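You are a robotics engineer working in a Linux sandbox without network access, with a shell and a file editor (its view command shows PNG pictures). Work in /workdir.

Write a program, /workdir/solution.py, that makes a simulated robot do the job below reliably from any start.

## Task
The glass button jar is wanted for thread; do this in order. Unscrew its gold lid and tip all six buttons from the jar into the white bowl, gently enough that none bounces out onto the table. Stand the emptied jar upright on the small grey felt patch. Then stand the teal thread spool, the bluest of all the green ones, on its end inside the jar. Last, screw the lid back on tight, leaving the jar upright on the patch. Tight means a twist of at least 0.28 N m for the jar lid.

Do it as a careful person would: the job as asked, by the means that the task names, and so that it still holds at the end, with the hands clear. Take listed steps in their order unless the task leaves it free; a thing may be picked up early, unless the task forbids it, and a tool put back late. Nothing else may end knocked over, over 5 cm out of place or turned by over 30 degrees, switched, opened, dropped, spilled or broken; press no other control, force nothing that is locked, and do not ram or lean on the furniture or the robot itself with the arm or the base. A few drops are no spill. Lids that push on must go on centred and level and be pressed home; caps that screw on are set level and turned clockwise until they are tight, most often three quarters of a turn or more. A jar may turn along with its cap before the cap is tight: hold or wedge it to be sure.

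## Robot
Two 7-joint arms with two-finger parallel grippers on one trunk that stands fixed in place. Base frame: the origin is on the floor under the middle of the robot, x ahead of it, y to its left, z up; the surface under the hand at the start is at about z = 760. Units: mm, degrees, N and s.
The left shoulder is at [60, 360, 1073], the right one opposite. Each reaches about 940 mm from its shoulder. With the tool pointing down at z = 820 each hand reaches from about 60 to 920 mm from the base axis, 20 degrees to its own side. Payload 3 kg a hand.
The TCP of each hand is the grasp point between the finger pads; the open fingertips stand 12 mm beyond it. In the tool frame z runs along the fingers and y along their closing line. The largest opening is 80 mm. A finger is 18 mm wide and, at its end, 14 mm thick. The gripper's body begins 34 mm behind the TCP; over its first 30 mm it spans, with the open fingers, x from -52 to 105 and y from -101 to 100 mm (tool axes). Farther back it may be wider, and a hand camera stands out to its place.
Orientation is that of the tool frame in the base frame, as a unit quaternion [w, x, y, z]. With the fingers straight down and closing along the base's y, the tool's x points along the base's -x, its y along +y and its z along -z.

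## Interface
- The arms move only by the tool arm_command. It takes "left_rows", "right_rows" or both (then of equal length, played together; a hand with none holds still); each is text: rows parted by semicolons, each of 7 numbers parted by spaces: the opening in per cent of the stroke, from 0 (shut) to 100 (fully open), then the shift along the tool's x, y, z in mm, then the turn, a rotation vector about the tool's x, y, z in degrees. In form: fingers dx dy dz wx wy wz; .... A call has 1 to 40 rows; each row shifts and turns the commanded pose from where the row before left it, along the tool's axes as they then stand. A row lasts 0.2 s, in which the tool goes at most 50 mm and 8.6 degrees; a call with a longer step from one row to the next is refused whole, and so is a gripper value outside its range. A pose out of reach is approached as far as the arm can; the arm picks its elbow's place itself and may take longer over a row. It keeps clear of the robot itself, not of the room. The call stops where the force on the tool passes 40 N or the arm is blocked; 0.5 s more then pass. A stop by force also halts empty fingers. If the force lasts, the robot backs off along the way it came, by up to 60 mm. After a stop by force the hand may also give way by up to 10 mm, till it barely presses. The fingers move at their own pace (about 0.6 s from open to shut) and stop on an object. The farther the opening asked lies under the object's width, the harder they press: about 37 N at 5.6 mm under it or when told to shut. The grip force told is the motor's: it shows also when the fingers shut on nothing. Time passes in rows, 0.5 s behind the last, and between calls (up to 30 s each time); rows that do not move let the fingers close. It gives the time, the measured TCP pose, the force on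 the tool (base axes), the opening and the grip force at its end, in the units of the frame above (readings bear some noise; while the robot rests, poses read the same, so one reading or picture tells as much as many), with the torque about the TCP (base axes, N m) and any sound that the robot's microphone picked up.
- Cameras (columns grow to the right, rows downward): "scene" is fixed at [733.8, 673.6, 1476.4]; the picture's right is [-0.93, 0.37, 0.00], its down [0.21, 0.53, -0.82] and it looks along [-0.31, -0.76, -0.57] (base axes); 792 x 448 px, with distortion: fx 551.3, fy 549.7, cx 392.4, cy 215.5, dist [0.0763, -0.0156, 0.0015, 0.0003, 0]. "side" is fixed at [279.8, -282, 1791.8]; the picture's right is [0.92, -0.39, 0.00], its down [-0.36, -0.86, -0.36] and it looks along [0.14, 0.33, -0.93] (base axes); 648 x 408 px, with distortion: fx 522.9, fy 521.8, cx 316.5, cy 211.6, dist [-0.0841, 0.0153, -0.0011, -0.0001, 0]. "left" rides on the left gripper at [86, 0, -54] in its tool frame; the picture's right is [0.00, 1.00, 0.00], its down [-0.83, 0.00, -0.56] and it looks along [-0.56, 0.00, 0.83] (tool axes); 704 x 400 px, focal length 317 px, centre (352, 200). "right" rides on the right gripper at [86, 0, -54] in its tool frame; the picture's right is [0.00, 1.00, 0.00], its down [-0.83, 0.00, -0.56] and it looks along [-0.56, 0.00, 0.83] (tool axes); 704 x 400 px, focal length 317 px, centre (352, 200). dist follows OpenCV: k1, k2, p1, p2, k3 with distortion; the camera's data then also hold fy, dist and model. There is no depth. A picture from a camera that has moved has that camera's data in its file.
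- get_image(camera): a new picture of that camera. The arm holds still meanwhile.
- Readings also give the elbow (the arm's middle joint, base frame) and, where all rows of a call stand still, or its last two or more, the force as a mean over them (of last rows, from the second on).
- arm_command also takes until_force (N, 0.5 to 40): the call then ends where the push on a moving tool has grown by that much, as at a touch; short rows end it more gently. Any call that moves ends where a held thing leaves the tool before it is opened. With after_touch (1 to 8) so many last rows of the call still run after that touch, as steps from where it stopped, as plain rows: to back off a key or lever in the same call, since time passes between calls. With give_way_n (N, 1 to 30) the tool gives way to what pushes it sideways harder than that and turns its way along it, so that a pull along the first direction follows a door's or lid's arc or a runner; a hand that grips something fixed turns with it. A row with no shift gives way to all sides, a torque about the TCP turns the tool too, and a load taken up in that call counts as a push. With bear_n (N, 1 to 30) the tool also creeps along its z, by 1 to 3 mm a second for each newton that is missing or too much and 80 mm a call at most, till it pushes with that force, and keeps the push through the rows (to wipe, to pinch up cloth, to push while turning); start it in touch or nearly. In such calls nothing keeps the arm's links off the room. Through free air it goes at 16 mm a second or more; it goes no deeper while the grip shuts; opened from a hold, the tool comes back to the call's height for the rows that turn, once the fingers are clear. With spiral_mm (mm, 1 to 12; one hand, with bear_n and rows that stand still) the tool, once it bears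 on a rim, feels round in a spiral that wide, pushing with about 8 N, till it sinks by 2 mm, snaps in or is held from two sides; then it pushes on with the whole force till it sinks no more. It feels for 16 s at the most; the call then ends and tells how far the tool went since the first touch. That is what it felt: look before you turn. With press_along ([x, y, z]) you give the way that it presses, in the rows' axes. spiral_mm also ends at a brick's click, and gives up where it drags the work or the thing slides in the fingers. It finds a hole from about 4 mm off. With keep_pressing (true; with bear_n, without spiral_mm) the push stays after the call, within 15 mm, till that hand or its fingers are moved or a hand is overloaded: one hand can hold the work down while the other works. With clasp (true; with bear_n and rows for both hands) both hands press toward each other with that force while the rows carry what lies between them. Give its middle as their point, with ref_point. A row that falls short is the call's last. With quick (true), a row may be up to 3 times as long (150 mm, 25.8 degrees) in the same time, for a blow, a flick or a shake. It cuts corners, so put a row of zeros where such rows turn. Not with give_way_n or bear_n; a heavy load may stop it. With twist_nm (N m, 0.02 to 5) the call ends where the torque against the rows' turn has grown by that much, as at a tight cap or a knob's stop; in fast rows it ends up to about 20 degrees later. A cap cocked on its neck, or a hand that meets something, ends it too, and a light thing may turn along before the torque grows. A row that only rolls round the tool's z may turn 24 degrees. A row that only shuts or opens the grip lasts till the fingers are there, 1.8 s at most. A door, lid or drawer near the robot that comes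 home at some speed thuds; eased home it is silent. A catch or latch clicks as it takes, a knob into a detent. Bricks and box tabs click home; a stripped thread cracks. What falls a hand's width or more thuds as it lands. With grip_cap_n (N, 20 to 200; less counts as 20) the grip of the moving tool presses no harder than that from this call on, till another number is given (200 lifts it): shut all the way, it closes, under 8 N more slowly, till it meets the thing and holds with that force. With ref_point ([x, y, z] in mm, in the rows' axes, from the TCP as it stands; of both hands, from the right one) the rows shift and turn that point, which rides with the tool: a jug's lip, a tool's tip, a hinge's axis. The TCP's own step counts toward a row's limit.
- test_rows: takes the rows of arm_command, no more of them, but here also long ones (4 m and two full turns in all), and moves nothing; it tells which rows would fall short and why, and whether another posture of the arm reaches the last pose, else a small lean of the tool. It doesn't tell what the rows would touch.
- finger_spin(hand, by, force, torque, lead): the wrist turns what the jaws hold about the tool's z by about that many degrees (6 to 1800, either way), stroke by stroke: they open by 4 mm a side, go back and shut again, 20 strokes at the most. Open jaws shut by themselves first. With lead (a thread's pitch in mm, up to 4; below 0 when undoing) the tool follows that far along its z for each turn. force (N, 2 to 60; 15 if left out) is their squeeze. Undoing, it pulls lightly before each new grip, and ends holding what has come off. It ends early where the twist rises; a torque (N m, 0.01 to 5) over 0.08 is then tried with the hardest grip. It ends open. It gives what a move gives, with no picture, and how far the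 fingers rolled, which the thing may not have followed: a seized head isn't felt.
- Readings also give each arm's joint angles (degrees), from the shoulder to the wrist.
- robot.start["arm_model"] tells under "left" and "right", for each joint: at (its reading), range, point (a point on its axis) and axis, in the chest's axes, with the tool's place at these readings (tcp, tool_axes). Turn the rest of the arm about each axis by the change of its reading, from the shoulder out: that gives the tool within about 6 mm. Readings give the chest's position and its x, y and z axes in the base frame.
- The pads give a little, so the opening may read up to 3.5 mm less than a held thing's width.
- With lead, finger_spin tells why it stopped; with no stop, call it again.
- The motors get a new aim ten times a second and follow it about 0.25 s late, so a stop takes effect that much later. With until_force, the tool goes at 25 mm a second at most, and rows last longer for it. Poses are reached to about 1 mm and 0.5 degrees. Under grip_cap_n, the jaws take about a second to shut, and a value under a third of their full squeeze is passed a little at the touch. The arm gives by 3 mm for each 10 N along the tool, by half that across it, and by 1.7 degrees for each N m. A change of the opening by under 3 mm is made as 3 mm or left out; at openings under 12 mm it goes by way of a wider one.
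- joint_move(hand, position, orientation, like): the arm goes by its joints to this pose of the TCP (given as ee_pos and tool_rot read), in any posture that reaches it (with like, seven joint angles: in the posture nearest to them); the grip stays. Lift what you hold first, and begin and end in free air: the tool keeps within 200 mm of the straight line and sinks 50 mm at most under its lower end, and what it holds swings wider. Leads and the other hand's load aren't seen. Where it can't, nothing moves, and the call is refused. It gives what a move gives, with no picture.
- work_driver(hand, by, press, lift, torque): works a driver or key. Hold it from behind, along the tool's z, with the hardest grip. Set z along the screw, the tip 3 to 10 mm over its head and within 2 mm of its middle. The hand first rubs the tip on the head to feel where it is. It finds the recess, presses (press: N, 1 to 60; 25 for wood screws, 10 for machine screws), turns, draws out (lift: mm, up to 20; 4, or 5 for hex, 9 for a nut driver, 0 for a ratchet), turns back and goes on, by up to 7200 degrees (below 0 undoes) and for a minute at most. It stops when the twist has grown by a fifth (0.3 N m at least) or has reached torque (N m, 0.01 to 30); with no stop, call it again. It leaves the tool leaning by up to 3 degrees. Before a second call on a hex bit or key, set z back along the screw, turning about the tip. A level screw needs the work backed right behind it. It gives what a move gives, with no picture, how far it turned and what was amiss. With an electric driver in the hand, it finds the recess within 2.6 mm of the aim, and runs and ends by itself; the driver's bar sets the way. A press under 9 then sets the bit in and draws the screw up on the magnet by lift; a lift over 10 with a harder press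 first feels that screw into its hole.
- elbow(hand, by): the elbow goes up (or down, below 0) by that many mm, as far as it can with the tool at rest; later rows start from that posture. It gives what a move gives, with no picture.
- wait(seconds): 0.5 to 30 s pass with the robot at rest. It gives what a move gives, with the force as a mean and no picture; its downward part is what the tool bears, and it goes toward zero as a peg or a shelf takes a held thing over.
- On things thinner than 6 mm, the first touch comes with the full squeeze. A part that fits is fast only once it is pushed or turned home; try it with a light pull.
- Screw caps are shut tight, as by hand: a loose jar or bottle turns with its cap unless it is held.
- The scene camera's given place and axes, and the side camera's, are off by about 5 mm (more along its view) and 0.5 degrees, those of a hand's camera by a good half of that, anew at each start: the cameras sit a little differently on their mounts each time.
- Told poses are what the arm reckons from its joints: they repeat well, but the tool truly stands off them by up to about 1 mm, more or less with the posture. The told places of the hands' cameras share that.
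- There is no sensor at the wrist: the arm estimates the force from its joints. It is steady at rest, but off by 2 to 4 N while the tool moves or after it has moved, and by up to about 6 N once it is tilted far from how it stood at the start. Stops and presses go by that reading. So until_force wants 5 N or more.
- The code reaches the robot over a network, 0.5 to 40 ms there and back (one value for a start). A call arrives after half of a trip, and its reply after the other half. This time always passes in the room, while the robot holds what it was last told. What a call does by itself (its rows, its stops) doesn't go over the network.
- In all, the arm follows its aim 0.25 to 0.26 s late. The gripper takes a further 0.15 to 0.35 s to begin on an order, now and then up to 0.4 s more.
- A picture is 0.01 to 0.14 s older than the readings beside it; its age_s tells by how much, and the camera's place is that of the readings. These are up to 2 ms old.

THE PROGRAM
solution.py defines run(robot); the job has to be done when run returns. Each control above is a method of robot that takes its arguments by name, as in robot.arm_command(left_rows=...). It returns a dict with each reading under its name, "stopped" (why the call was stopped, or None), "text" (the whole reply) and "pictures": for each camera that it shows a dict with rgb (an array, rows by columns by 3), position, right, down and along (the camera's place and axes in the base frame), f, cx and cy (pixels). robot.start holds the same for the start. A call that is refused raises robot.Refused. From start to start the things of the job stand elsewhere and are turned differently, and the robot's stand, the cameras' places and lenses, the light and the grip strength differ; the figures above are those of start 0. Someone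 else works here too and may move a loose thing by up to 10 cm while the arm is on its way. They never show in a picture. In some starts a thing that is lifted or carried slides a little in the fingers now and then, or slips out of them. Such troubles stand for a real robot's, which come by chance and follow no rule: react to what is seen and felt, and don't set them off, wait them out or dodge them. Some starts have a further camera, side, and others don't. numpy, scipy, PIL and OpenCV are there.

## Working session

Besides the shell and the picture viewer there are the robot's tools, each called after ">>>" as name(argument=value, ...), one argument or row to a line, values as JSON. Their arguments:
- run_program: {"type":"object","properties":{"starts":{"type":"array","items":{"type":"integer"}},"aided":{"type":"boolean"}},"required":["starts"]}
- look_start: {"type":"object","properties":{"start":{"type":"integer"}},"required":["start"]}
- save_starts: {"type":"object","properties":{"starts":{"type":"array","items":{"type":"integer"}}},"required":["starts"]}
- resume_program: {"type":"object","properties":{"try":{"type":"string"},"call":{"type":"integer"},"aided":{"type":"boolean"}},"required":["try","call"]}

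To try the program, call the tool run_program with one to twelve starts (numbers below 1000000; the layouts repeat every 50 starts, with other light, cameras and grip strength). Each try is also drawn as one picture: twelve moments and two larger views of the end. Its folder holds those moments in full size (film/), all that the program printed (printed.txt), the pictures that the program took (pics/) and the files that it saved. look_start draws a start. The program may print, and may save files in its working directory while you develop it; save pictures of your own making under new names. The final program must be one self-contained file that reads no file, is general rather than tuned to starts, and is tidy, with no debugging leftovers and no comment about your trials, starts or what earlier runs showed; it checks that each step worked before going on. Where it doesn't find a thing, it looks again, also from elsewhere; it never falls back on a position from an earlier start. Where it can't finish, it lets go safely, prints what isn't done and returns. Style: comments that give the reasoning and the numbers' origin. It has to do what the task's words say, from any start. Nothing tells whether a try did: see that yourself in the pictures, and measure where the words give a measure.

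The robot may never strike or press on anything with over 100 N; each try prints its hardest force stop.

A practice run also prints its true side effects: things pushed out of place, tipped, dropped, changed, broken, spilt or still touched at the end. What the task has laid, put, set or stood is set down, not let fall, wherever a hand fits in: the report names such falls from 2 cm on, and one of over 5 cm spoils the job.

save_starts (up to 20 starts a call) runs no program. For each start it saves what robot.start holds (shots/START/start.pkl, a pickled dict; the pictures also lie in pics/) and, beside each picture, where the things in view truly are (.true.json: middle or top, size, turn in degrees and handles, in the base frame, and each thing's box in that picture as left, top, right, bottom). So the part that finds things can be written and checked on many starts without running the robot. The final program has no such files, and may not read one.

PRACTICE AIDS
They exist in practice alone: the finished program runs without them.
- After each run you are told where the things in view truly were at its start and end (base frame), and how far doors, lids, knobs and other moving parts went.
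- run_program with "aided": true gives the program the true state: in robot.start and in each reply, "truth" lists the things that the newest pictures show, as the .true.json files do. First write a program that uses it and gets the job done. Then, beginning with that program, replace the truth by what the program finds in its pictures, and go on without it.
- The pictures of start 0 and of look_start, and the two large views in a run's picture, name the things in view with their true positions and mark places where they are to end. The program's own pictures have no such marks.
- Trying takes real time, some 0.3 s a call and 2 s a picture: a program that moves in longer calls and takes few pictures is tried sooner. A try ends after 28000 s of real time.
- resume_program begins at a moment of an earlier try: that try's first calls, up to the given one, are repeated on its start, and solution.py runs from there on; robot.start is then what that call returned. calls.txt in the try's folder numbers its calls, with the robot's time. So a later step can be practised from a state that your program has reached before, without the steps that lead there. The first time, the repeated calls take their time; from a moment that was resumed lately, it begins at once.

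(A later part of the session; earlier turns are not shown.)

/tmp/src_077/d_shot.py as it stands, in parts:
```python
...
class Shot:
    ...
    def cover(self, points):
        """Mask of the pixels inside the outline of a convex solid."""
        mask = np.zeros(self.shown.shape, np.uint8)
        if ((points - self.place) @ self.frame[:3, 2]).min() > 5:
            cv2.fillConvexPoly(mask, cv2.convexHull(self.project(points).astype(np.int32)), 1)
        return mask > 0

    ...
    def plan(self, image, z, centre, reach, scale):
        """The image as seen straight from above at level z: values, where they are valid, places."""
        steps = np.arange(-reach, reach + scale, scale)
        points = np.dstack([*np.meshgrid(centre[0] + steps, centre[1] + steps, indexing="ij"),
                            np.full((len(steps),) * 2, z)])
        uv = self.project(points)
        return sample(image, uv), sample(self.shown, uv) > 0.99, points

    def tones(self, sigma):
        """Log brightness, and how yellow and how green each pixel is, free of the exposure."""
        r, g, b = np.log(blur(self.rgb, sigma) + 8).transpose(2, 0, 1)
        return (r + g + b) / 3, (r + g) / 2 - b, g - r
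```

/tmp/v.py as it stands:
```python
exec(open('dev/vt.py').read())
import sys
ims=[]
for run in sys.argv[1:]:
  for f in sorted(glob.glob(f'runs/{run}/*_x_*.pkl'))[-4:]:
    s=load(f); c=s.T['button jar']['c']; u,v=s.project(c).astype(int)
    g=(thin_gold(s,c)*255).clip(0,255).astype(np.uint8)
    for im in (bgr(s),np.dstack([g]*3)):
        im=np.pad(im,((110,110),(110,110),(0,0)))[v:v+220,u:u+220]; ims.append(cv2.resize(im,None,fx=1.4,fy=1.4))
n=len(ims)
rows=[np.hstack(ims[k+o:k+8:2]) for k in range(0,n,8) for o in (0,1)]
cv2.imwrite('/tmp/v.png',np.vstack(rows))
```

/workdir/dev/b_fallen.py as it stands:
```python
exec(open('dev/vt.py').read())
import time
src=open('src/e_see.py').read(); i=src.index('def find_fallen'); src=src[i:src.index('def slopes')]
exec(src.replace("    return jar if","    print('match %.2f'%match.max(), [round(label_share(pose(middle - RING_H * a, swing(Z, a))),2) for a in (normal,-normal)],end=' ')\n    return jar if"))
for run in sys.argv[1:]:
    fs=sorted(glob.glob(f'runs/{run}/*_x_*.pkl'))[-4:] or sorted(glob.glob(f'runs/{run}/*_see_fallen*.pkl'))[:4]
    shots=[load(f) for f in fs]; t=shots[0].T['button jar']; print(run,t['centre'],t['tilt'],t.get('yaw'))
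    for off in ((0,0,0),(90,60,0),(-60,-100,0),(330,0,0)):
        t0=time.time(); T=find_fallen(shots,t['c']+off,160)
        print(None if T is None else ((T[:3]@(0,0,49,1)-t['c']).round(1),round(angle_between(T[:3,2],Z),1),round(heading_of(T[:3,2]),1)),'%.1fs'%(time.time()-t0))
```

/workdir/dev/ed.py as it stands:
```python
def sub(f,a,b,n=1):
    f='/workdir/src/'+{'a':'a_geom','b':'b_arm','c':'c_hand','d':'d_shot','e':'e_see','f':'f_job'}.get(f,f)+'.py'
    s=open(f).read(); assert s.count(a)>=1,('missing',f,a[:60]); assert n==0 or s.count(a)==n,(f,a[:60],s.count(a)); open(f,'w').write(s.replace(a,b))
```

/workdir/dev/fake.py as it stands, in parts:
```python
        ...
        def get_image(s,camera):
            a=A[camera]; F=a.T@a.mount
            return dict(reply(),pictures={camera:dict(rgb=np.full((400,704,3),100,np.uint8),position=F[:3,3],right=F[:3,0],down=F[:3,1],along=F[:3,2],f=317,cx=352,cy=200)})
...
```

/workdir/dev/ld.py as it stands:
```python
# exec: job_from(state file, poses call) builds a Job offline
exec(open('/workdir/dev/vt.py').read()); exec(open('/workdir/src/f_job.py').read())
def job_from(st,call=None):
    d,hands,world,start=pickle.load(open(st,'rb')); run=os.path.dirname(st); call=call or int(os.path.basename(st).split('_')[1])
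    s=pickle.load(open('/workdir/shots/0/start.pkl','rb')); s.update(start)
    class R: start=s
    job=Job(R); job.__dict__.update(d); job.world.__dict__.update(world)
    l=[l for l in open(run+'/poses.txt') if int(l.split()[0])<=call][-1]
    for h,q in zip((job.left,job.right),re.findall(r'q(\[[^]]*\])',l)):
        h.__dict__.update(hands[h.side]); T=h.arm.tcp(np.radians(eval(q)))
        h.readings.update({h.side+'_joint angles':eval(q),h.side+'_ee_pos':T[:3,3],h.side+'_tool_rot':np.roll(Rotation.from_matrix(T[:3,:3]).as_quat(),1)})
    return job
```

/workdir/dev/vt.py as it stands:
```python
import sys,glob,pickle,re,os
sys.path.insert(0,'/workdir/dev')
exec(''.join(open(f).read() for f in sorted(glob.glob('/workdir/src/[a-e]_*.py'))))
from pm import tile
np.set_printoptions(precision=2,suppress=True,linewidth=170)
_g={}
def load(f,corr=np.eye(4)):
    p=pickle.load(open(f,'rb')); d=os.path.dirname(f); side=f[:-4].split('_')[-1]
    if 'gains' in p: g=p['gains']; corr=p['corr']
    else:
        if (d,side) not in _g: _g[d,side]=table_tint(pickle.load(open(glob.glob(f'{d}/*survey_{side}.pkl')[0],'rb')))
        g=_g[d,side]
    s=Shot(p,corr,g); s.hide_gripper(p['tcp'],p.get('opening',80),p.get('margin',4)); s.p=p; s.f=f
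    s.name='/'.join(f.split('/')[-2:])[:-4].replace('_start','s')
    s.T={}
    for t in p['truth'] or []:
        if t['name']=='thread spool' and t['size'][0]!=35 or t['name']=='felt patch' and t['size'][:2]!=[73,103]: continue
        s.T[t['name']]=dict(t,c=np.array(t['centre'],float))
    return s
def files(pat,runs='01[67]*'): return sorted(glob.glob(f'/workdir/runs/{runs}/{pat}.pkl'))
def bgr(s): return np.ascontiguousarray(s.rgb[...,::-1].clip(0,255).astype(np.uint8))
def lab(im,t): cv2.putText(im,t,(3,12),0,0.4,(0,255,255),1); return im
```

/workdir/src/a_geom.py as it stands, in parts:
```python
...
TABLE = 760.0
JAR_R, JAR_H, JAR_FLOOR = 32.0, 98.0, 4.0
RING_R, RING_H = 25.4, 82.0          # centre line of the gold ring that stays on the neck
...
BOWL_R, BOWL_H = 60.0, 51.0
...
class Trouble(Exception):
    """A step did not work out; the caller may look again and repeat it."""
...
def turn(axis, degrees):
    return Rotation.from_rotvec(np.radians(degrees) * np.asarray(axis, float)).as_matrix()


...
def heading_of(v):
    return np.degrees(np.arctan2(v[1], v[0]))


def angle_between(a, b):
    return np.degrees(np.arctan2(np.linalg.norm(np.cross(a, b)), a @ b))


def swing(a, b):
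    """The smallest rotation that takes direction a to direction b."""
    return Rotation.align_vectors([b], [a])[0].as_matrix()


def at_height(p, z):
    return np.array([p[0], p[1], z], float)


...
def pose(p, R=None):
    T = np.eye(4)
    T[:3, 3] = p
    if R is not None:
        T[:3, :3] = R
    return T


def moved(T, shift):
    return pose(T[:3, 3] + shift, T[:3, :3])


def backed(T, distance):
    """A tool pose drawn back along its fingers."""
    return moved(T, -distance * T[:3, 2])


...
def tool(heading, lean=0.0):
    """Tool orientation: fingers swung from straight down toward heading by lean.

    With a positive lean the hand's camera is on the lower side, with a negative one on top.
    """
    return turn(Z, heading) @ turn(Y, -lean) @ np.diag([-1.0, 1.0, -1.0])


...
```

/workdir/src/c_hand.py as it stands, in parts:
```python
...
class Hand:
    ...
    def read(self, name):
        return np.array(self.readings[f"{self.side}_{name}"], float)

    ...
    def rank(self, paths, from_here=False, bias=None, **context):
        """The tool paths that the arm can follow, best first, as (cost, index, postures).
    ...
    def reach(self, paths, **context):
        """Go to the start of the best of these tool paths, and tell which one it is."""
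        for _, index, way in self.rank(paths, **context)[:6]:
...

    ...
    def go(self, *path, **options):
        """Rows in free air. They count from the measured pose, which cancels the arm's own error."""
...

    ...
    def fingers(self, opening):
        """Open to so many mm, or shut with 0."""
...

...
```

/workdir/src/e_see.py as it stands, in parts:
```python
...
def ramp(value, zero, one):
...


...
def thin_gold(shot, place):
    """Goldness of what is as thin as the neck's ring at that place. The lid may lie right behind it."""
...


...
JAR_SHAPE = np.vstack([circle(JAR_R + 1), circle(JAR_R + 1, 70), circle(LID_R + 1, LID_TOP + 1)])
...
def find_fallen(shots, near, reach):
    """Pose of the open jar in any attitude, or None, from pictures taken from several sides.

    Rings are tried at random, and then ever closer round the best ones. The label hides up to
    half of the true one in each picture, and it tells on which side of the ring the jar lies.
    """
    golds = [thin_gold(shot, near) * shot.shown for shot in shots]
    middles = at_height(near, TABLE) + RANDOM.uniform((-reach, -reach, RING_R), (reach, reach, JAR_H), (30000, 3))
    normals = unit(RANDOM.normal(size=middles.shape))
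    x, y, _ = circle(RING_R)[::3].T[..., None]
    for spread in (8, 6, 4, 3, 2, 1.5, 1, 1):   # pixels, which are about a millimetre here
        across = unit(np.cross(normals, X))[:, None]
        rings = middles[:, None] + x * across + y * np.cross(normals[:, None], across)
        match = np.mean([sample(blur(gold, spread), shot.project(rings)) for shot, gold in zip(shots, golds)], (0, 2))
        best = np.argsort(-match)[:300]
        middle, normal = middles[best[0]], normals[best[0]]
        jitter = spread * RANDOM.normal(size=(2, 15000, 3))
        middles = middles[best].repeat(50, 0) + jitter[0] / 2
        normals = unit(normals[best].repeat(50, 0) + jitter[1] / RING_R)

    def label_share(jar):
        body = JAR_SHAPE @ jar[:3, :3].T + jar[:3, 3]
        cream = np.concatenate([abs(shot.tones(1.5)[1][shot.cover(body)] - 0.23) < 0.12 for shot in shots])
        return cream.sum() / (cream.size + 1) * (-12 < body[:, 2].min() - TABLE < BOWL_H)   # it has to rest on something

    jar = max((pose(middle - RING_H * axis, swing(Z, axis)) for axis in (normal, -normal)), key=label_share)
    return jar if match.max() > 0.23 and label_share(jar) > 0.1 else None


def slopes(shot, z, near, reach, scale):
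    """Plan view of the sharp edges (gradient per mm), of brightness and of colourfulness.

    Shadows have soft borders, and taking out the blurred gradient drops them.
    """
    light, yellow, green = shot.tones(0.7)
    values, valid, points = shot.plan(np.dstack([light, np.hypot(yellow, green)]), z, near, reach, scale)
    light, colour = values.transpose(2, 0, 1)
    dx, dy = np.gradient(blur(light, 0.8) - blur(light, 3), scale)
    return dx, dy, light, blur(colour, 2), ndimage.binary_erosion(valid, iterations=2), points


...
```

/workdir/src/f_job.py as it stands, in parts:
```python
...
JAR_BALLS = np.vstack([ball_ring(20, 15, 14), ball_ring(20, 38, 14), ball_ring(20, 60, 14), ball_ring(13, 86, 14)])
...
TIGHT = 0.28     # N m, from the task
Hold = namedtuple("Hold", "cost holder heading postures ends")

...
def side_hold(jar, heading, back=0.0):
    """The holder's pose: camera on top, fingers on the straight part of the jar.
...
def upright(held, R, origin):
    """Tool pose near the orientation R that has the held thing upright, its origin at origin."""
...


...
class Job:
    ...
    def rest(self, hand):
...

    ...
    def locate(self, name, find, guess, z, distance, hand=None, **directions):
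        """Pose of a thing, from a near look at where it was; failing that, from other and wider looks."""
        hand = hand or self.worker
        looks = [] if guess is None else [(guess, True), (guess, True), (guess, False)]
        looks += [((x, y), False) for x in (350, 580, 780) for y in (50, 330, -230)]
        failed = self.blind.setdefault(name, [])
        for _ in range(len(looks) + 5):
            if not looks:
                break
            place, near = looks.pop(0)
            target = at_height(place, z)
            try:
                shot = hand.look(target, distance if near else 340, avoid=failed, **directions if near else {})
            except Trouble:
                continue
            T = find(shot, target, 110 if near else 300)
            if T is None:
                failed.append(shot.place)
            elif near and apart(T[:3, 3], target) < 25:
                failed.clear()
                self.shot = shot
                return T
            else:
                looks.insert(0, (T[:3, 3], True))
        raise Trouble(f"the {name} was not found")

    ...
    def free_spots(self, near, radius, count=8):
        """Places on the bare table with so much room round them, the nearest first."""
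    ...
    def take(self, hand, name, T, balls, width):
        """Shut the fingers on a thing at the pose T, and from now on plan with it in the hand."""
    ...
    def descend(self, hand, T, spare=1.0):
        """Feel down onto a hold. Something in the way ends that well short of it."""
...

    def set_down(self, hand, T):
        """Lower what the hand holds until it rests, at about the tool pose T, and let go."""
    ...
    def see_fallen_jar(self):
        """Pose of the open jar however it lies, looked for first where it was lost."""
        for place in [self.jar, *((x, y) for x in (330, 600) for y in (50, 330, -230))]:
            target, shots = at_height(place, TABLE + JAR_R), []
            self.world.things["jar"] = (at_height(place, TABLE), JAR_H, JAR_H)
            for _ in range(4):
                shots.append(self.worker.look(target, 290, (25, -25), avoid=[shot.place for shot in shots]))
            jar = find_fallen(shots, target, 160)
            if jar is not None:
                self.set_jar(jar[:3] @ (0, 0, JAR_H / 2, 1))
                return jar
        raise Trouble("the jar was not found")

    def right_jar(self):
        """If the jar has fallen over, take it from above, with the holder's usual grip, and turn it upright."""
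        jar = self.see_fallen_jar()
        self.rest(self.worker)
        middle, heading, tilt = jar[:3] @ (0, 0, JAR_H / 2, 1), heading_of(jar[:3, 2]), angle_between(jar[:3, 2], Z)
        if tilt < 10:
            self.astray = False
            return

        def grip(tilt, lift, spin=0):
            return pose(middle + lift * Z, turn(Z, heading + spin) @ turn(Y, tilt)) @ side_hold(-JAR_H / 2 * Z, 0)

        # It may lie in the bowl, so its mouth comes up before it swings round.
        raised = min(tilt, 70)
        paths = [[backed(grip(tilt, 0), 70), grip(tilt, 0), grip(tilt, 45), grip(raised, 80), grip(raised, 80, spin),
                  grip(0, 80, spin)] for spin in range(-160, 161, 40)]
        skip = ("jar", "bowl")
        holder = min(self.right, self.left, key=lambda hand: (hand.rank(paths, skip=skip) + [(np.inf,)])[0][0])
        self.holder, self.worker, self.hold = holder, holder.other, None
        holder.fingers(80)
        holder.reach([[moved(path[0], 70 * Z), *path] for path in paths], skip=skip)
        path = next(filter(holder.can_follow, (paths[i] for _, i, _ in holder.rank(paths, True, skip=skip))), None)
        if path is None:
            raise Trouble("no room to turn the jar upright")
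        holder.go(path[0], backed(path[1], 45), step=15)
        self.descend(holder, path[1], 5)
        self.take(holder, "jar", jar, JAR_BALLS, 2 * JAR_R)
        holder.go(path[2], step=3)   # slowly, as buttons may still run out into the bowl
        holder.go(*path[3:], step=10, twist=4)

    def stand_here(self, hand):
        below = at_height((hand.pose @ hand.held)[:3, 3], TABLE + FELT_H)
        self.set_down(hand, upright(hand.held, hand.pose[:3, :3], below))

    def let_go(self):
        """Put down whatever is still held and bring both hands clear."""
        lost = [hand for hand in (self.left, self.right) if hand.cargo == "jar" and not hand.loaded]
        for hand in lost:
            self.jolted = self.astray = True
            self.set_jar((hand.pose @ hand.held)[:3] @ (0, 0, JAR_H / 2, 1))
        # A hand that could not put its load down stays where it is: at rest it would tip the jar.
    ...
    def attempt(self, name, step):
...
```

>>> resume_program(
  try="079_start209",
  call=118,
  aided=true,
)

```text
start 209: the program ran to its end; ended at 1662 s after 1044 calls; force stops 1, the hardest at 40 N; side effects: button jar tipped; picture: runs/090_start209/film.png
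truly, at the start (base frame, mm): button jar middle [297.0, 55.0, 809.0], turned -135.0 degrees; damping bowl middle [406.0, -236.0, 786.0], turned 43.0 degrees; button middle [287.0, 45.0, 766.0], turned -135.0 degrees; button middle [310.0, 51.0, 766.0], turned -95.0 degrees; button middle [301.0, 42.0, 769.0], turned -15.0 degrees; button middle [307.0, 65.0, 769.0], turned 25.0 degrees; button middle [284.0, 58.0, 769.0], turned 65.0 degrees; felt patch middle [377.0, 398.0, 761.0], turned -38.0 degrees; thread spool middle [758.0, 89.0, 778.0], turned 31.0 degrees; snap press lever middle [762.0, -260.0, 1070.0], turned to -0.0 degrees (shut 0.0, open 32.0); handwheel middle [705.0, 531.0, 975.0], turned to -0.0 degrees (shut 0.0, open 360.0); lint roller middle [619.0, 346.0, 785.0], turned 1.0 degrees; press ram middle [822.0, -260.0, 922.0], slid to -0.0 (shut 0.0, open 39.0); stitch length dial middle [644.0, 601.0, 978.0], turned to -20.0 degrees (shut -60.0, open 60.0); moss green thread spool middle [568.0, 228.0, 775.0], turned 34.0 degrees; bobbin winder shaft middle [695.0, 590.0, 1039.0], turned to 0.0 degrees (shut 0.0, open 360.0)
truly, at the end (base frame, mm): button jar middle [391.0, -219.0, 820.0], turned -145.0 degrees; damping bowl middle [406.0, -236.0, 786.0], turned 43.0 degrees; button middle [414.0, -254.0, 774.0], turned -130.0 degrees; button middle [418.0, -255.0, 777.0], turned -38.0 degrees; button middle [401.0, -254.0, 772.0], turned 105.0 degrees; button middle [421.0, -244.0, 772.0], turned -90.0 degrees; button middle [420.0, -232.0, 769.0], turned 89.0 degrees; button middle [398.0, -241.0, 769.0], turned 123.0 degrees; felt patch middle [377.0, 398.0, 761.0], turned -38.0 degrees; thread spool middle [758.0, 89.0, 778.0],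 turned 31.0 degrees; stitch length dial middle [644.0, 601.0, 978.0], turned to -20.0 degrees (shut -60.0, open 60.0); bobbin winder shaft middle [695.0, 590.0, 1039.0], turned to 0.0 degrees (shut 0.0, open 360.0); bobbin winder lever middle [687.0, 642.0, 1043.0], slid to 0.0 (shut 0.0, open 20.0); stitch pattern dial middle [644.0, 601.0, 895.0], turned to -60.0 degrees (shut -60.0, open 60.0); handwheel middle [705.0, 531.0, 975.0], turned to -0.0 degrees (shut 0.0, open 360.0)
truly, parts that move: snap press lever turns from 0 (shut) to 32 (open) degrees: -0 at the start, -0 to -0 on the way, -0 at the end; handwheel turns from 0 (shut) to 360 (open) degrees: -0 at the start, -0 to -0 on the way, -0 at the end; press ram slides from 0 (shut) to 39 (open) mm: -0 at the start, -0 to -0 on the way, 0 at the end; stitch length dial turns from -60 (shut) to 60 (open) degrees: -20 at the start, -20 to -20 on the way, -20 at the end; bobbin winder shaft turns from 0 (shut) to 360 (open) degrees: 0 at the start, 0 to 0 on the way, 0 at the end; bobbin winder lever slides from 0 (shut) to 20 (open) mm: 0 at the start, 0 to 0 on the way, 0 at the end; stitch pattern dial turns from -60 (shut) to 60 (open) degrees: -60 at the start, -60 to -60 on the way, -60 at the end; lint roller drum turns from 0 (shut) to 360 (open) degrees: 0 at the start, 0 to 0 on the way, 0 at the end
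While pour: the right hand was stopped: the held thing left the tool (test)
While standing the jar up again: the right arm cannot get there
While pour: the jar was not found
While standing the jar up again: the right arm cannot get there
While pour: the jar was not found
While standing the jar up again: the right arm cannot get there
While pour: the jar was not found
While standing the jar up again: the right arm cannot get there
While pour: the jar was not found
While standing the jar up again: the right arm cannot get there
While pour: the jar was not found
While standing the jar up again: the right arm cannot get there
While pour: the jar was not found
While standing the jar up again: the right arm cannot get there
While pour: the jar was not found
While standing the jar up again: the right arm cannot get there
While check: the jar was not found
While standing the jar up again: the right arm cannot get there
While check: the jar was not found
While standing the jar up again: the right arm cannot get there
While check: the jar was not found
While standing the jar up again: the right arm cannot get there
While check: the jar was not found
While standing the jar up again: the right arm cannot get there
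While check: the jar was not found
While check: the jar was not found
While standing the jar up again: the right arm cannot get there
While check: the jar was not found
While standing the jar up again: the right arm cannot get there
While check: the jar was not found
While standing the jar up again: the right arm cannot get there
   button jar [391.0, -219.0, 820.0] 145
   damping bowl [406.0, -236.0, 786.0] 0
[]
```

```bash
cd /workdir; grep -n "find_fallen\|STOP" runs/090_start209/log.txt | cut -c1-200 | head -20; n=$(grep -n "passed its limit" runs/090_start209/log.txt | head -1 | cut -d: -f1); sed -n "$((n-12)),$((n+3))p" runs/090_start209/log.txt | cut -c1-200; n=$(grep -n "find_fallen" runs/090_start209/log.txt | head -1 | cut -d: -f1); sed -n "$n,$((n+12))p" runs/090_start209/log.txt | cut -c1-200; ls runs/090_start209/*.st | head -5
```

```text
62: 154  241.0     find_fallen [ 402.3 -213.6  792. ] 160 -> T[ 381.8 -197.3  861.4] z[ 21 -50 -84]  
199: 209  313.1     find_fallen [ 392.2 -222.   792. ] 160 -> T[ 380.8 -195.7  860.7] z[ 22 -53 -82]  
328: 266  392.1     find_fallen [ 391.6 -221.4  792. ] 160 -> T[ 381.4 -195.3  860.1] z[ 22 -54 -82]  
459: 330  481.1     find_fallen [ 392.  -221.5  792. ] 160 -> T[ 380.4 -194.3  859.3] z[ 22 -54 -81]  
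588: 399  576.1     find_fallen [ 391.3 -220.9  792. ] 160 -> T[ 380.6 -196.3  860.5] z[ 23 -52 -82]  
718: 454  648.8     find_fallen [ 391.8 -221.9  792. ] 160 -> T[ 381.1 -193.3  857.7] z[ 21 -56 -80]  
843: 522  746.5     find_fallen [ 391.6 -220.5  792. ] 160 -> T[ 381.2 -193.9  858.9] z[ 21 -55 -81]  
973: 603  872.0     find_fallen [ 391.7 -220.8  792. ] 160 -> T[ 382.1 -195.6  860.9] z[ 20 -52 -83]  
1101: 661  948.8     find_fallen [ 392.1 -221.3  792. ] 160 -> T[ 382.2 -195.4  861.2] z[ 21 -53 -82]  
1230: 728 1043.3     find_fallen [ 392.3 -221.4  792. ] 160 -> T[ 380.7 -195.   859.4] z[ 23 -53 -81]  
1364: 799 1142.2     find_fallen [ 391.8 -221.1  792. ] 160 -> T[ 380.2 -194.8  859.4] z[ 23 -54 -81]  
1496: 866 1234.1     find_fallen [ 391.4 -221.1  792. ] 160 -> T[ 380.5 -195.8  860.1] z[ 22 -52 -82]  
1609: 921 1311.0       STOP joint_move stopped (left hand): the force on the tool passed its limit at 40 N (the readings are from after the stop); the commanded pose is now the measured one F [-0.2, -
1742: 993 1417.1     find_fallen [ 391.4 -221.5  792. ] 160 -> T[ 377.3 -194.   858.8] z[ 26 -54 -80]  
1874:1078 1545.3     find_fallen [ 390.1 -220.7  792. ] 160 -> T[ 379.6 -196.7  862.9] z[ 23 -51 -83]  
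2005:1156 1653.0     find_fallen [ 390.9 -221.5  792. ] 160 -> T[ 376.6 -195.2  859.3] z[ 27 -53 -81]  
 914 1299.0       fit_outline arr T[435.5 168.8 861. ] z[  0   0 100] [6] 10 -> (T[427.7 169.8 861.6] z[  0   0 100],0.15)  
 914 1299.0       find_lid 861.00 [471.5 144.8 861. ] 110 arr [6] -> None  
 914 1299.0       fit_outline arr T[426.5 171.8 760. ] z[  0   0 100] [6] 6 -> (T[426.5 171.8 760. ] z[  0   0 100],0.00)  
 914 1299.0       find_ring 760.00 [471.5 144.8 861. ] 110 [6] -> None  
 914 1299.0       left.rank [60] -> [39]  
 916 1303.6       left.try_travel [-0.6  0.7  0.9  1.3 -0.5  1.2 -3.4] T[ 791.7  321.4 1119.8] z[ 17 -10 -98] -> True  
 917 1303.6       shot 917_see_jar_left.pkl
 917 1303.6       fit_outline arr T[502. 200. 861.] z[  0   0 100] [6] 10 -> (T[501.2 201.4 861. ] z[  0   0 100],0.52)  
 917 1303.6       find_lid 861.00 [780. 330. 861.] 300 arr [6] -> None  
 917 1303.6       fit_outline arr T[482. 191. 760.] z[  0   0 100] [6] 6 -> (T[482. 191. 760.] z[  0   0 100],0.00)  
 917 1303.6       find_ring 760.00 [780. 330. 861.] 300 [6] -> None  
 917 1303.6       left.rank [60] -> [7]  
 921 1311.0       STOP joint_move stopped (left hand): the force on the tool passed its limit at 40 N (the readings are from after the stop); the commanded pose is now the measured one F [-0.2, -4.8, 
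 922 1313.3       !! try_travel the left arm was stopped: stopped (left hand): the force on the tool passed its limit at 40 N (the readings are from after the stop); the commanded pose is now the meas
 922 1313.3       !! see_jar the jar was not found
 922 1313.3     !! jar_to_felt the jar was not found
 154  241.0     find_fallen [ 402.3 -213.6  792. ] 160 -> T[ 381.8 -197.3  861.4] z[ 21 -50 -84]  
 154  241.0   <see_fallen_jar -> T[ 381.8 -197.3  861.4] z[ 21 -50 -84]  
 154  241.0   rest left
 154  241.0     left.rank ((T[ 300.  500. 1150.] z[-40 -14 -91])) -> ((1.10,0,[[-0.6 -0.6  0.1  2.4 -0.   1.8 -0.2]]))  
 158  249.4     left.try_travel [-0.6 -0.6  0.1  2.4 -0.   1.8 -0.2] T[ 300.  500. 1150.] z[-40 -14 -91] -> True  
 158  249.4   right.rank [9] -> ()  
 158  249.4   left.rank [9] -> ()  
 159  250.2   right.fingers 80 -> None opening 79.9 
 159  250.2   right.rank [9] -> ()  
 159  250.2   !! right_jar the right arm cannot get there
 159  250.2 let_go 
 159  250.2   free_worker 
 159  250.2   free_holder 
runs/090_start209/state_1058_right_jar.st
runs/090_start209/state_1082_check_empty.st
runs/090_start209/state_1136_right_jar.st
runs/090_start209/state_118_pour.st
runs/090_start209/state_140_right_jar.st
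```

```bash
cd /workdir && python3 - <<'P'
exec(open('dev/ed.py').read())
s=open('src/f_job.py').read()
i=s.index('    def right_jar(self):'); k=s.index('    def stand_here(self, hand):')
s=s[:i]+'''    def right_jar(self):
        """If the jar has fallen over, take it from above with the holder's usual grip and turn it upright.

        Mouth down in the bowl it cannot be taken so. It is then lifted out by its foot and laid down first.
        """
        jar = self.see_fallen_jar()
        self.rest(self.worker)
        middle, heading, tilt = jar[:3] @ (0, 0, JAR_H / 2, 1), heading_of(jar[:3, 2]), angle_between(jar[:3, 2], Z)
        if tilt < 10:
            self.astray = False
            return
        steep, high, skip = tilt > 108, at_height(middle, TABLE + 125), ("jar", "bowl")
        hold = backed(pose(-27 * Z, tool(180, -140)), 4) if steep else side_hold(-JAR_H / 2 * Z, 0)

        def grip(p, spin=0, tilt=tilt):
            return pose(p, turn(Z, heading + spin) @ turn(Y, tilt)) @ hold

        spins, spots = range(-160, 161, 40), self.free_spots(middle, 85, 3)
        ends = [[grip(high, a), grip(high, a, 0)] for a in spins]
        if steep:   # its mouth comes up before it leaves the bowl
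            ends = [[grip(high, a), grip(high, a, 80), grip(at_height(p, high[2]), a, 80), grip(p + 45 * Z, a, 90)]
                    for a in spins for p in spots]
        paths = [[backed(grip(middle), 70), grip(middle), grip(high), *end] for end in ends]
        holder = min(self.right, self.left, key=lambda hand: (hand.rank(paths, skip=skip) + [(np.inf,)])[0][0])
        self.holder, self.worker, self.hold = holder, holder.other, None
        holder.fingers(80)
        holder.reach([[moved(path[0], 60 * Z), *path] for path in paths], skip=skip)
        path = next(filter(holder.can_follow, (paths[i] for _, i, _ in holder.rank(paths, True, skip=skip))), None)
        if path is None:
            raise Trouble("no room to turn the jar over")
        holder.go(path[0], backed(path[1], 45), step=15)
        self.descend(holder, path[1], 5)
        self.take(holder, "jar", jar, JAR_BALLS, 2 * JAR_R)
        holder.go(path[2], step=3)   # slowly, as buttons may still run out into the bowl
        holder.go(*path[3:], step=10, twist=4)
        if steep:
            self.set_down(holder, moved(path[-1], (JAR_R - 45) * Z))
            holder.go(moved(holder.pose, 5 * Z), moved(backed(holder.pose, 50), 60 * Z), step=5)
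            self.rest(holder)
            self.right_jar()

'''+s[k:]
open('src/f_job.py','w').write(s)
sub('f','''        looks += [((x, y), False) for x in (350, 580, 780) for y in (50, 330, -230)]
''','''        looks += [(place, False) for place in SEARCH]
''')
sub('f','''        for place in [self.jar, *((x, y) for x in (330, 600) for y in (50, 330, -230))]:
''','''        for place in (self.jar, *SEARCH[:3]):
''')
sub('f','''Hold = namedtuple(''','''# Seen from 340 mm, each of these places shows 300 mm round it: together, all that the arms reach.
SEARCH = ((350, 50), (350, 330), (350, -230), (580, 50), (580, 330), (580, -230), (780, 50))
Hold = namedtuple(''')
P
cat > /tmp/t3.py <<'P'
exec(open('dev/ld.py').read())
j=job_from('runs/090_start209/state_140_right_jar.st',158)
src=open('src/f_job.py').read(); i=src.index('        middle, heading, tilt = jar[:3] @'); k=src.index('        holder = min(self.right')
import textwrap
exec('def plan(self,jar):\n'+src[i:k]+'        return [round((h.rank(paths,skip=skip)+[(99,)])[0][0]) for h in (self.right,self.left)]')
for m,tilt in (((392,-222,820),145),((392,-222,814),122),((392,-222,812),178),((330,-110,792),90),((400,250,792),90)):
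    print(m,tilt,[plan(j,pose(np.array(m),turn(Z,h)@turn(Y,tilt))@pose(-49*Z)) for h in range(-180,180,30)])
P
python3 /tmp/t3.py
```

```text
(392, -222, 820) 145 [[3, 2], [3, 2], [3, 3], [3, 3], [3, 2], [3, 2], [3, 4], [4, 2], [5, 2], [5, 2], [3, 2], [3, 2]]
(392, -222, 814) 122 [[4, 2], [1, 1], [4, 2], [2, 3], [3, 2], [4, 2], [99, 3], [99, 2], [7, 2], [3, 2], [2, 2], [1, 2]]
(392, -222, 812) 178 [[10, 5], [99, 4], [9, 6], [4, 99], [6, 99], [4, 99], [4, 5], [4, 3], [4, 3], [6, 3], [6, 4], [8, 3]]
(330, -110, 792) 90 [[4, 2], [5, 2], [4, 4], [4, 3], [4, 2], [4, 2], [5, 2], [3, 2], [6, 2], [6, 2], [6, 2], [4, 2]]
(400, 250, 792) 90 [[2, 5], [3, 5], [2, 5], [2, 6], [2, 6], [4, 7], [4, 4], [3, 5], [3, 4], [5, 4], [4, 5], [2, 5]]
```

```bash
cd /workdir && sed -n '1p;138,142p' runs/090_start209/calls.txt; cat > dev/x_right.py <<'P'
def EXTRA(job, robot):
    job.attempt('right', job.right_jar); job.let_go()
    for t in robot.get_image(camera='scene').get('truth') or []:
        if t['name'] in ('button jar', 'damping bowl'): print('  ', t['name'], t['centre'], t['tilt'])
P
./mk d runs/090_start209/state_140_right_jar.st pour dev/x_right.py
```

```text
1 1.3 s arm_command
138 217.1 s joint_move
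139 218.9 s joint_move
140 220.7 s joint_move
141 222.9 s joint_move
142 225.8 s joint_move
2564 solution.py
```

>>> resume_program(
  try="090_start209",
  call=140,
  aided=true,
)

```text
start 209: the program ran to its end; ended at 356 s after 88 calls; force stops 0; side effects: button jar tipped; picture: runs/091_start209/film.png
truly, at the start (base frame, mm): button jar middle [297.0, 55.0, 809.0], turned -135.0 degrees; damping bowl middle [406.0, -236.0, 786.0], turned 43.0 degrees; button middle [287.0, 45.0, 766.0], turned -135.0 degrees; button middle [310.0, 51.0, 766.0], turned -95.0 degrees; button middle [301.0, 42.0, 769.0], turned -15.0 degrees; button middle [307.0, 65.0, 769.0], turned 25.0 degrees; button middle [284.0, 58.0, 769.0], turned 65.0 degrees; felt patch middle [377.0, 398.0, 761.0], turned -38.0 degrees; thread spool middle [758.0, 89.0, 778.0], turned 31.0 degrees; snap press lever middle [762.0, -260.0, 1070.0], turned to -0.0 degrees (shut 0.0, open 32.0); handwheel middle [705.0, 531.0, 975.0], turned to -0.0 degrees (shut 0.0, open 360.0); lint roller middle [619.0, 346.0, 785.0], turned 1.0 degrees; press ram middle [822.0, -260.0, 922.0], slid to -0.0 (shut 0.0, open 39.0); stitch length dial middle [644.0, 601.0, 978.0], turned to -20.0 degrees (shut -60.0, open 60.0); moss green thread spool middle [568.0, 228.0, 775.0], turned 34.0 degrees; bobbin winder shaft middle [695.0, 590.0, 1039.0], turned to 0.0 degrees (shut 0.0, open 360.0)
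truly, at the end (base frame, mm): button jar middle [368.0, -101.0, 791.0], turned -113.0 degrees; damping bowl middle [406.0, -237.0, 786.0], turned 43.0 degrees; button middle [394.0, -252.0, 772.0], turned 91.0 degrees; button middle [432.0, -263.0, 779.0], turned 151.0 degrees; button middle [408.0, -254.0, 772.0], turned -161.0 degrees; button middle [390.0, -231.0, 769.0], turned -139.0 degrees; button middle [389.0, -247.0, 774.0], turned 20.0 degrees; button middle [419.0, -251.0, 769.0], turned -35.0 degrees; felt patch middle [377.0, 398.0, 761.0], turned -38.0 degrees; thread spool middle [758.0, 89.0, 778.0], turned 31.0 degrees; stitch length dial middle [644.0, 601.0, 978.0], turned to -20.0 degrees (shut -60.0, open 60.0); bobbin winder shaft middle [695.0, 590.0, 1039.0], turned to 0.0 degrees (shut 0.0, open 360.0); bobbin winder lever middle [687.0, 642.0, 1043.0], slid to 0.0 (shut 0.0, open 20.0); stitch pattern dial middle [644.0, 601.0, 895.0], turned to -60.0 degrees (shut -60.0, open 60.0); handwheel middle [705.0, 531.0, 975.0], turned to -0.0 degrees (shut 0.0, open 360.0)
truly, parts that move: snap press lever turns from 0 (shut) to 32 (open) degrees: -0 at the start, -0 to -0 on the way, -0 at the end; handwheel turns from 0 (shut) to 360 (open) degrees: -0 at the start, -0 to -0 on the way, -0 at the end; press ram slides from 0 (shut) to 39 (open) mm: -0 at the start, -0 to -0 on the way, -0 at the end; stitch length dial turns from -60 (shut) to 60 (open) degrees: -20 at the start, -20 to -20 on the way, -20 at the end; bobbin winder shaft turns from 0 (shut) to 360 (open) degrees: 0 at the start, 0 to 0 on the way, 0 at the end; bobbin winder lever slides from 0 (shut) to 20 (open) mm: 0 at the start, 0 to 0 on the way, 0 at the end; stitch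 pattern dial turns from -60 (shut) to 60 (open) degrees: -60 at the start, -60 to -60 on the way, -60 at the end
While right: the jar was not found
   button jar [368.0, -101.0, 791.0] 91
   damping bowl [406.0, -237.0, 786.0] 0
```

```bash
cd /workdir && sed -i "s/sorted(glob.glob(f'runs\/{run}\/\*_see_fallen\*.pkl'))\[:4\]/sorted(glob.glob(f'runs\/{run}\/*_see_fallen*.pkl'))[K:K+4]/; s/^for run in sys.argv\[1:\]:/for run in sys.argv[1:]:\n    run,K=(run.split(':')+[0])[:2]; K=int(K)/" dev/b_fallen.py; python3 dev/b_fallen.py 091_start209:0 091_start209:4 2>&1 | cut -c1-200; sed -i "s/sorted(glob.glob(f'runs\/{run}\/\*_x_\*.pkl'))\[-4:\]/sorted(glob.glob(f'runs\/{run}\/*_see_fallen*.pkl'))[4:8]/" /tmp/v.py; python3 /tmp/v.py 091_start209
```

```text
091_start209 [388.0, -231.0, 818.0] 132 -175.0
match 0.41 [np.float64(0.3), np.float64(0.0)] (array([ 0.1, -1.9, -2.1]), np.float64(130.7), np.float64(-63.1)) 0.4s
match 0.41 [np.float64(0.0), np.float64(0.3)] (array([ 0.2, -2.1, -1.5]), np.float64(131.2), np.float64(-62.6)) 0.5s
match 0.41 [np.float64(0.0), np.float64(0.3)] (array([ 0.3, -2.1, -2.1]), np.float64(131.1), np.float64(-62.7)) 0.4s
match 0.17 [np.float64(0.0), np.float64(0.0)] None 0.4s
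091_start209 [368.0, -101.0, 791.0] 91 -113.0
match 0.24 [np.float64(0.07), np.float64(0.05)] None 0.4s
match 0.24 [np.float64(0.07), np.float64(0.05)] None 0.4s
match 0.24 [np.float64(0.05), np.float64(0.07)] None 0.4s
match 0.09 [np.float64(0.0), np.float64(0.0)] None 0.4s
```

View /tmp/v.png

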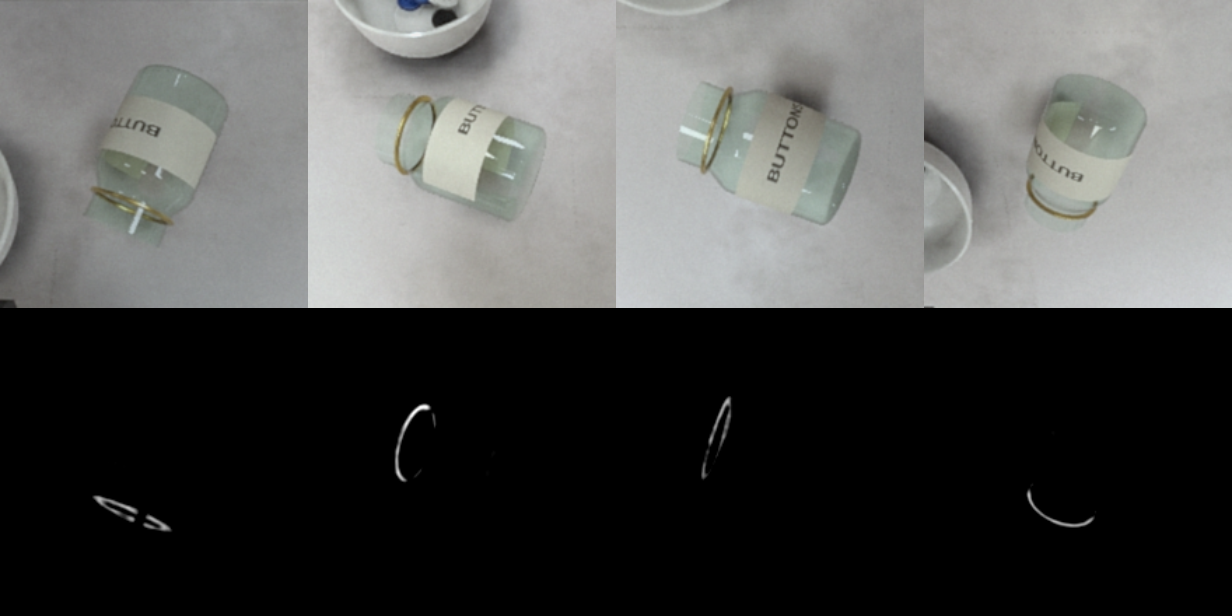

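```bash
cd /workdir && python3 - <<'P'
exec(open('dev/ed.py').read())
s=open('src/e_see.py').read()
i=s.index('    def label_share(jar):'); k=s.index('def slopes(')
s=s[:i]+'''    def tint(jar):
        body = JAR_SHAPE @ jar[:3, :3].T + jar[:3, 3]
        if not -12 < body[:, 2].min() - TABLE < BOWL_H:   # it has to rest on something
            return -1
        # Green against red and blue: the glass and the cream label both have 0.1 more of it than the table.
        values = np.concatenate([np.dstack(shot.tones(1.5))[shot.cover(body)] @ (0, 1, 1.5) for shot in shots])
        return values.clip(-0.2, 0.2).sum() / (values.size + 1)

    jar = max((pose(middle - RING_H * axis, swing(Z, axis)) for axis in (normal, -normal)), key=tint)
    return jar if match.max() > 0.25 and tint(jar) > -1 else None


'''+s[k:]
open('src/e_see.py','w').write(s)
sub('e','''The label hides up to
    half of the true one in each picture, and it tells on which side of the ring the jar lies.
''','''The label hides up to
    half of the true one in each picture; even so it matches by 0.35 or more, and other gold by 0.2.
''')
sub('e','golds = [thin_gold(shot, near) * shot.shown for shot in shots]','golds = [ramp(thin_gold(shot, near), 0, 0.5) * shot.shown for shot in shots]')
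P
sed -i 's/label_share(pose(middle - RING_H \* a, swing(Z, a))),2)/float(tint(pose(middle - RING_H * a, swing(Z, a)))),2)/; s/((T\[:3\]@(0,0,49,1)-t\[.c.\]).round(1),round(angle_between(T\[:3,2\],Z),1),round(heading_of(T\[:3,2\]),1))/"%s %.0f %.0f"%((T[:3]@(0,0,49,1)-t["c"]).round(1),angle_between(T[:3,2],Z),heading_of(T[:3,2]))/' dev/b_fallen.py; python3 dev/b_fallen.py 091_start209:0 091_start209:4 091_start209:8 091_start209:12 091_start209:16 090_start209 089_start209 088_start209 2>&1 | cut -c1-200
```

```text
091_start209 [388.0, -231.0, 818.0] 132 -175.0
match 0.48 [-1.0, 0.11] [ 0.4 -2.1 -1.5] 131 -63 0.5s
match 0.48 [-1.0, 0.11] [ 0.2 -2.2 -2.1] 131 -62 0.5s
match 0.48 [0.11, -1.0] [ 0.3 -1.8 -1.7] 130 -63 0.5s
match 0.22 [-1.0, -1.0] None 0.5s
091_start209 [368.0, -101.0, 791.0] 91 -113.0
match 0.41 [0.09, 0.04] [ 1.2 -0.5  0.3] 91 -23 0.5s
match 0.41 [0.04, 0.09] [ 1.3 -0.5  0. ] 91 -23 0.5s
match 0.41 [0.04, 0.09] [ 1.3 -0.5  0. ] 91 -23 0.6s
match 0.13 [-1.0, 0.05] None 0.5s
091_start209 [368.0, -101.0, 791.0] 91 -113.0
match 0.42 [0.05, 0.09] [ 1.3 -1.5 -0.5] 90 -22 0.6s
match 0.42 [0.09, 0.05] [ 1.3 -1.6 -0.4] 90 -22 0.5s
match 0.42 [0.05, 0.09] [ 1.3 -1.4 -0.4] 90 -22 0.5s
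match 0.13 [-1.0, -1.0] None 0.5s
091_start209 [368.0, -101.0, 791.0] 91 -113.0
match 0.06 [0.1, -1.0] None 0.5s
match 0.06 [0.1, -1.0] None 0.5s
match 0.04 [0.1, -1.0] None 0.5s
match 0.02 [-1.0, 0.0] None 0.5s
091_start209 [368.0, -101.0, 791.0] 91 -113.0
match 0.44 [0.09, 0.05] [ 1.2  0.4 -1.7] 91 -22 0.5s
match 0.44 [0.05, 0.09] [ 0.9 -0.2 -1.4] 91 -21 0.5s
match 0.44 [0.05, 0.09] [ 1.1 -0.  -1.5] 91 -22 0.5s
match 0.05 [0.02, -1.0] None 0.5s
090_start209 [391.0, -219.0, 820.0] 145 -145.0
match 0.45 [0.1, -1.0] [-1.4 -1.7  0. ] 143 -63 0.5s
match 0.45 [0.1, -1.0] [-1.4 -2.1  0.5] 144 -63 0.5s
match 0.45 [-1.0, 0.1] [-0.7 -2.   0.2] 144 -64 0.5s
match 0.21 [-1.0, 0.02] None 0.5s
089_start209 [405.0, -233.0, 814.0] 124 -137.0
match 0.44 [-1.0, 0.11] [ 0.7 -2.2 -3.1] 122 -76 0.5s
match 0.44 [-1.0, 0.11] [ 0.9 -1.9 -3.3] 121 -76 0.5s
match 0.44 [0.11, -1.0] [ 0.9 -2.  -3.1] 121 -76 0.5s
match 0.14 [-1.0, -1.0] None 0.5s
088_start209 [360.0, -92.0, 809.0] 0 -154.0
match 0.84 [0.07, -1.0] [ 2.1 -0.7 -1. ] 3 -135 0.5s
match 0.83 [-1.0, 0.07] [ 1.6 -0.4 -1.2] 3 -116 0.5s
match 0.83 [-1.0, 0.07] [ 2.  -0.7 -1.1] 3 -134 0.5s
match 0.18 [-1.0, -1.0] None 0.4s
```

```bash
cd /workdir && python3 - <<'P'
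exec(open('dev/ed.py').read())
sub('e','''        values = np.concatenate([np.dstack(shot.tones(1.5))[shot.cover(body)] @ (0, 1, 1.5) for shot in shots])
''','''        body = body[JAR_SHAPE[:, 2] < RING_H]
        values = np.concatenate([np.dstack(shot.tones(1.5))[shot.cover(body)] @ (0, 1, 1.5) for shot in shots])
''')
sub('e','match.max() > 0.25 and','match.max() > 0.3 and')
sub('e','it matches by 0.35 or more, and other gold by 0.2.','it matches by 0.4 or more, and other gold by 0.2.')
P
python3 dev/b_fallen.py 091_start209:4 091_start209:8 2>&1 | cut -c1-200 | sed -n '2p;7p'; ./mk d runs/090_start209/state_140_right_jar.st pour dev/x_right.py
```

```text
match 0.41 [0.09, 0.02] [ 1.4 -0.3  0.3] 92 -23 0.5s
match 0.42 [0.09, 0.03] [ 1.2 -1.3  0.2] 90 -22 0.5s
2568 solution.py
```

>>> resume_program(
  try="090_start209",
  call=140,
  aided=true,
)

```text
start 209: the program ran to its end; ended at 367 s after 75 calls; force stops 0; side effects: none; picture: runs/092_start209/film.png
truly, at the start (base frame, mm): button jar middle [297.0, 55.0, 809.0], turned -135.0 degrees; damping bowl middle [406.0, -236.0, 786.0], turned 43.0 degrees; button middle [287.0, 45.0, 766.0], turned -135.0 degrees; button middle [310.0, 51.0, 766.0], turned -95.0 degrees; button middle [301.0, 42.0, 769.0], turned -15.0 degrees; button middle [307.0, 65.0, 769.0], turned 25.0 degrees; button middle [284.0, 58.0, 769.0], turned 65.0 degrees; felt patch middle [377.0, 398.0, 761.0], turned -38.0 degrees; thread spool middle [758.0, 89.0, 778.0], turned 31.0 degrees; snap press lever middle [762.0, -260.0, 1070.0], turned to -0.0 degrees (shut 0.0, open 32.0); handwheel middle [705.0, 531.0, 975.0], turned to -0.0 degrees (shut 0.0, open 360.0); lint roller middle [619.0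, 346.0, 785.0], turned 1.0 degrees; press ram middle [822.0, -260.0, 922.0], slid to -0.0 (shut 0.0, open 39.0); stitch length dial middle [644.0, 601.0, 978.0], turned to -20.0 degrees (shut -60.0, open 60.0); moss green thread spool middle [568.0, 228.0, 775.0], turned 34.0 degrees; bobbin winder shaft middle [695.0, 590.0, 1039.0], turned to 0.0 degrees (shut 0.0, open 360.0)
truly, at the end (base frame, mm): button jar middle [333.0, -48.0, 809.0], turned -29.0 degrees; damping bowl middle [406.0, -237.0, 786.0], turned 43.0 degrees; button middle [396.0, -252.0, 772.0], turned 101.0 degrees; button middle [432.0, -263.0, 779.0], turned 152.0 degrees; button middle [409.0, -254.0, 773.0], turned -163.0 degrees; button middle [390.0, -231.0, 769.0], turned -139.0 degrees; button middle [389.0, -247.0, 774.0], turned 30.0 degrees; button middle [419.0, -251.0, 769.0], turned -34.0 degrees; felt patch middle [377.0, 398.0, 761.0], turned -38.0 degrees; thread spool middle [758.0, 89.0, 778.0], turned 31.0 degrees; stitch length dial middle [644.0, 601.0, 978.0], turned to -20.0 degrees (shut -60.0, open 60.0); bobbin winder shaft middle [695.0, 590.0, 1039.0], turned to 0.0 degrees (shut 0.0, open 360.0); bobbin winder lever middle [687.0, 642.0, 1043.0], slid to 0.0 (shut 0.0, open 20.0); stitch pattern dial middle [644.0, 601.0, 895.0], turned to -60.0 degrees (shut -60.0, open 60.0); handwheel middle [705.0, 531.0, 975.0], turned to -0.0 degrees (shut 0.0, open 360.0)
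truly, parts that move: snap press lever turns from 0 (shut) to 32 (open) degrees: -0 at the start, -0 to -0 on the way, -0 at the end; handwheel turns from 0 (shut) to 360 (open) degrees: -0 at the start, -0 to -0 on the way, -0 at the end; press ram slides from 0 (shut) to 39 (open) mm: -0 at the start, -0 to -0 on the way, -0 at the end; stitch length dial turns from -60 (shut) to 60 (open) degrees: -20 at the start, -20 to -20 on the way, -20 at the end; bobbin winder shaft turns from 0 (shut) to 360 (open) degrees: 0 at the start, 0 to 0 on the way, 0 at the end; bobbin winder lever slides from 0 (shut) to 20 (open) mm: 0 at the start, 0 to 0 on the way, 0 at the end; stitch pattern dial turns from -60 (shut) to 60 (open) degrees: -60 at the start, -60 to -60 on the way, -60 at the end
   button jar [333.0, -48.0, 809.0] 0
   damping bowl [406.0, -237.0, 786.0] 0
```

```bash
cd /workdir; python3 - <<'P'
exec(open('dev/ed.py').read())
sub('f','''            self.world.things["jar"] = (at_height(place, TABLE), JAR_H, JAR_H)
''','')
P
sed -n '212,219p' runs/082_start311/calls.txt; cat > dev/x_right2.py <<'P'
def EXTRA(job, robot):
    def show():
        for t in robot.get_image(camera='scene').get('truth') or []:
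            if t['name'] in ('button jar', 'damping bowl'): print('  ', t['name'], t['centre'], t['tilt'])
    job.hold = None; job.holder.aim = job.holder.pose; job.worker.aim = job.worker.pose; print(job.holder.cargo, job.holder.read('opening')); show()
    job.let_go(); show()
    if job.astray: job.attempt('right', job.right_jar); job.let_go(); show()
    if job.attempt('pour', job.pour): job.attempt('check', job.check_empty); show(); print(job.flaws)
P
./mk d runs/087_start311/state_205_pour.st pour dev/x_right2.py
```

```text
212 331.6 s arm_command
213 331.6 s get_image
214 333.4 s arm_command
215 333.4 s get_image
216 339.7 s arm_command
217 341.2 s wait
218 342.5 s arm_command
219 344.2 s joint_move
2571 solution.py
```

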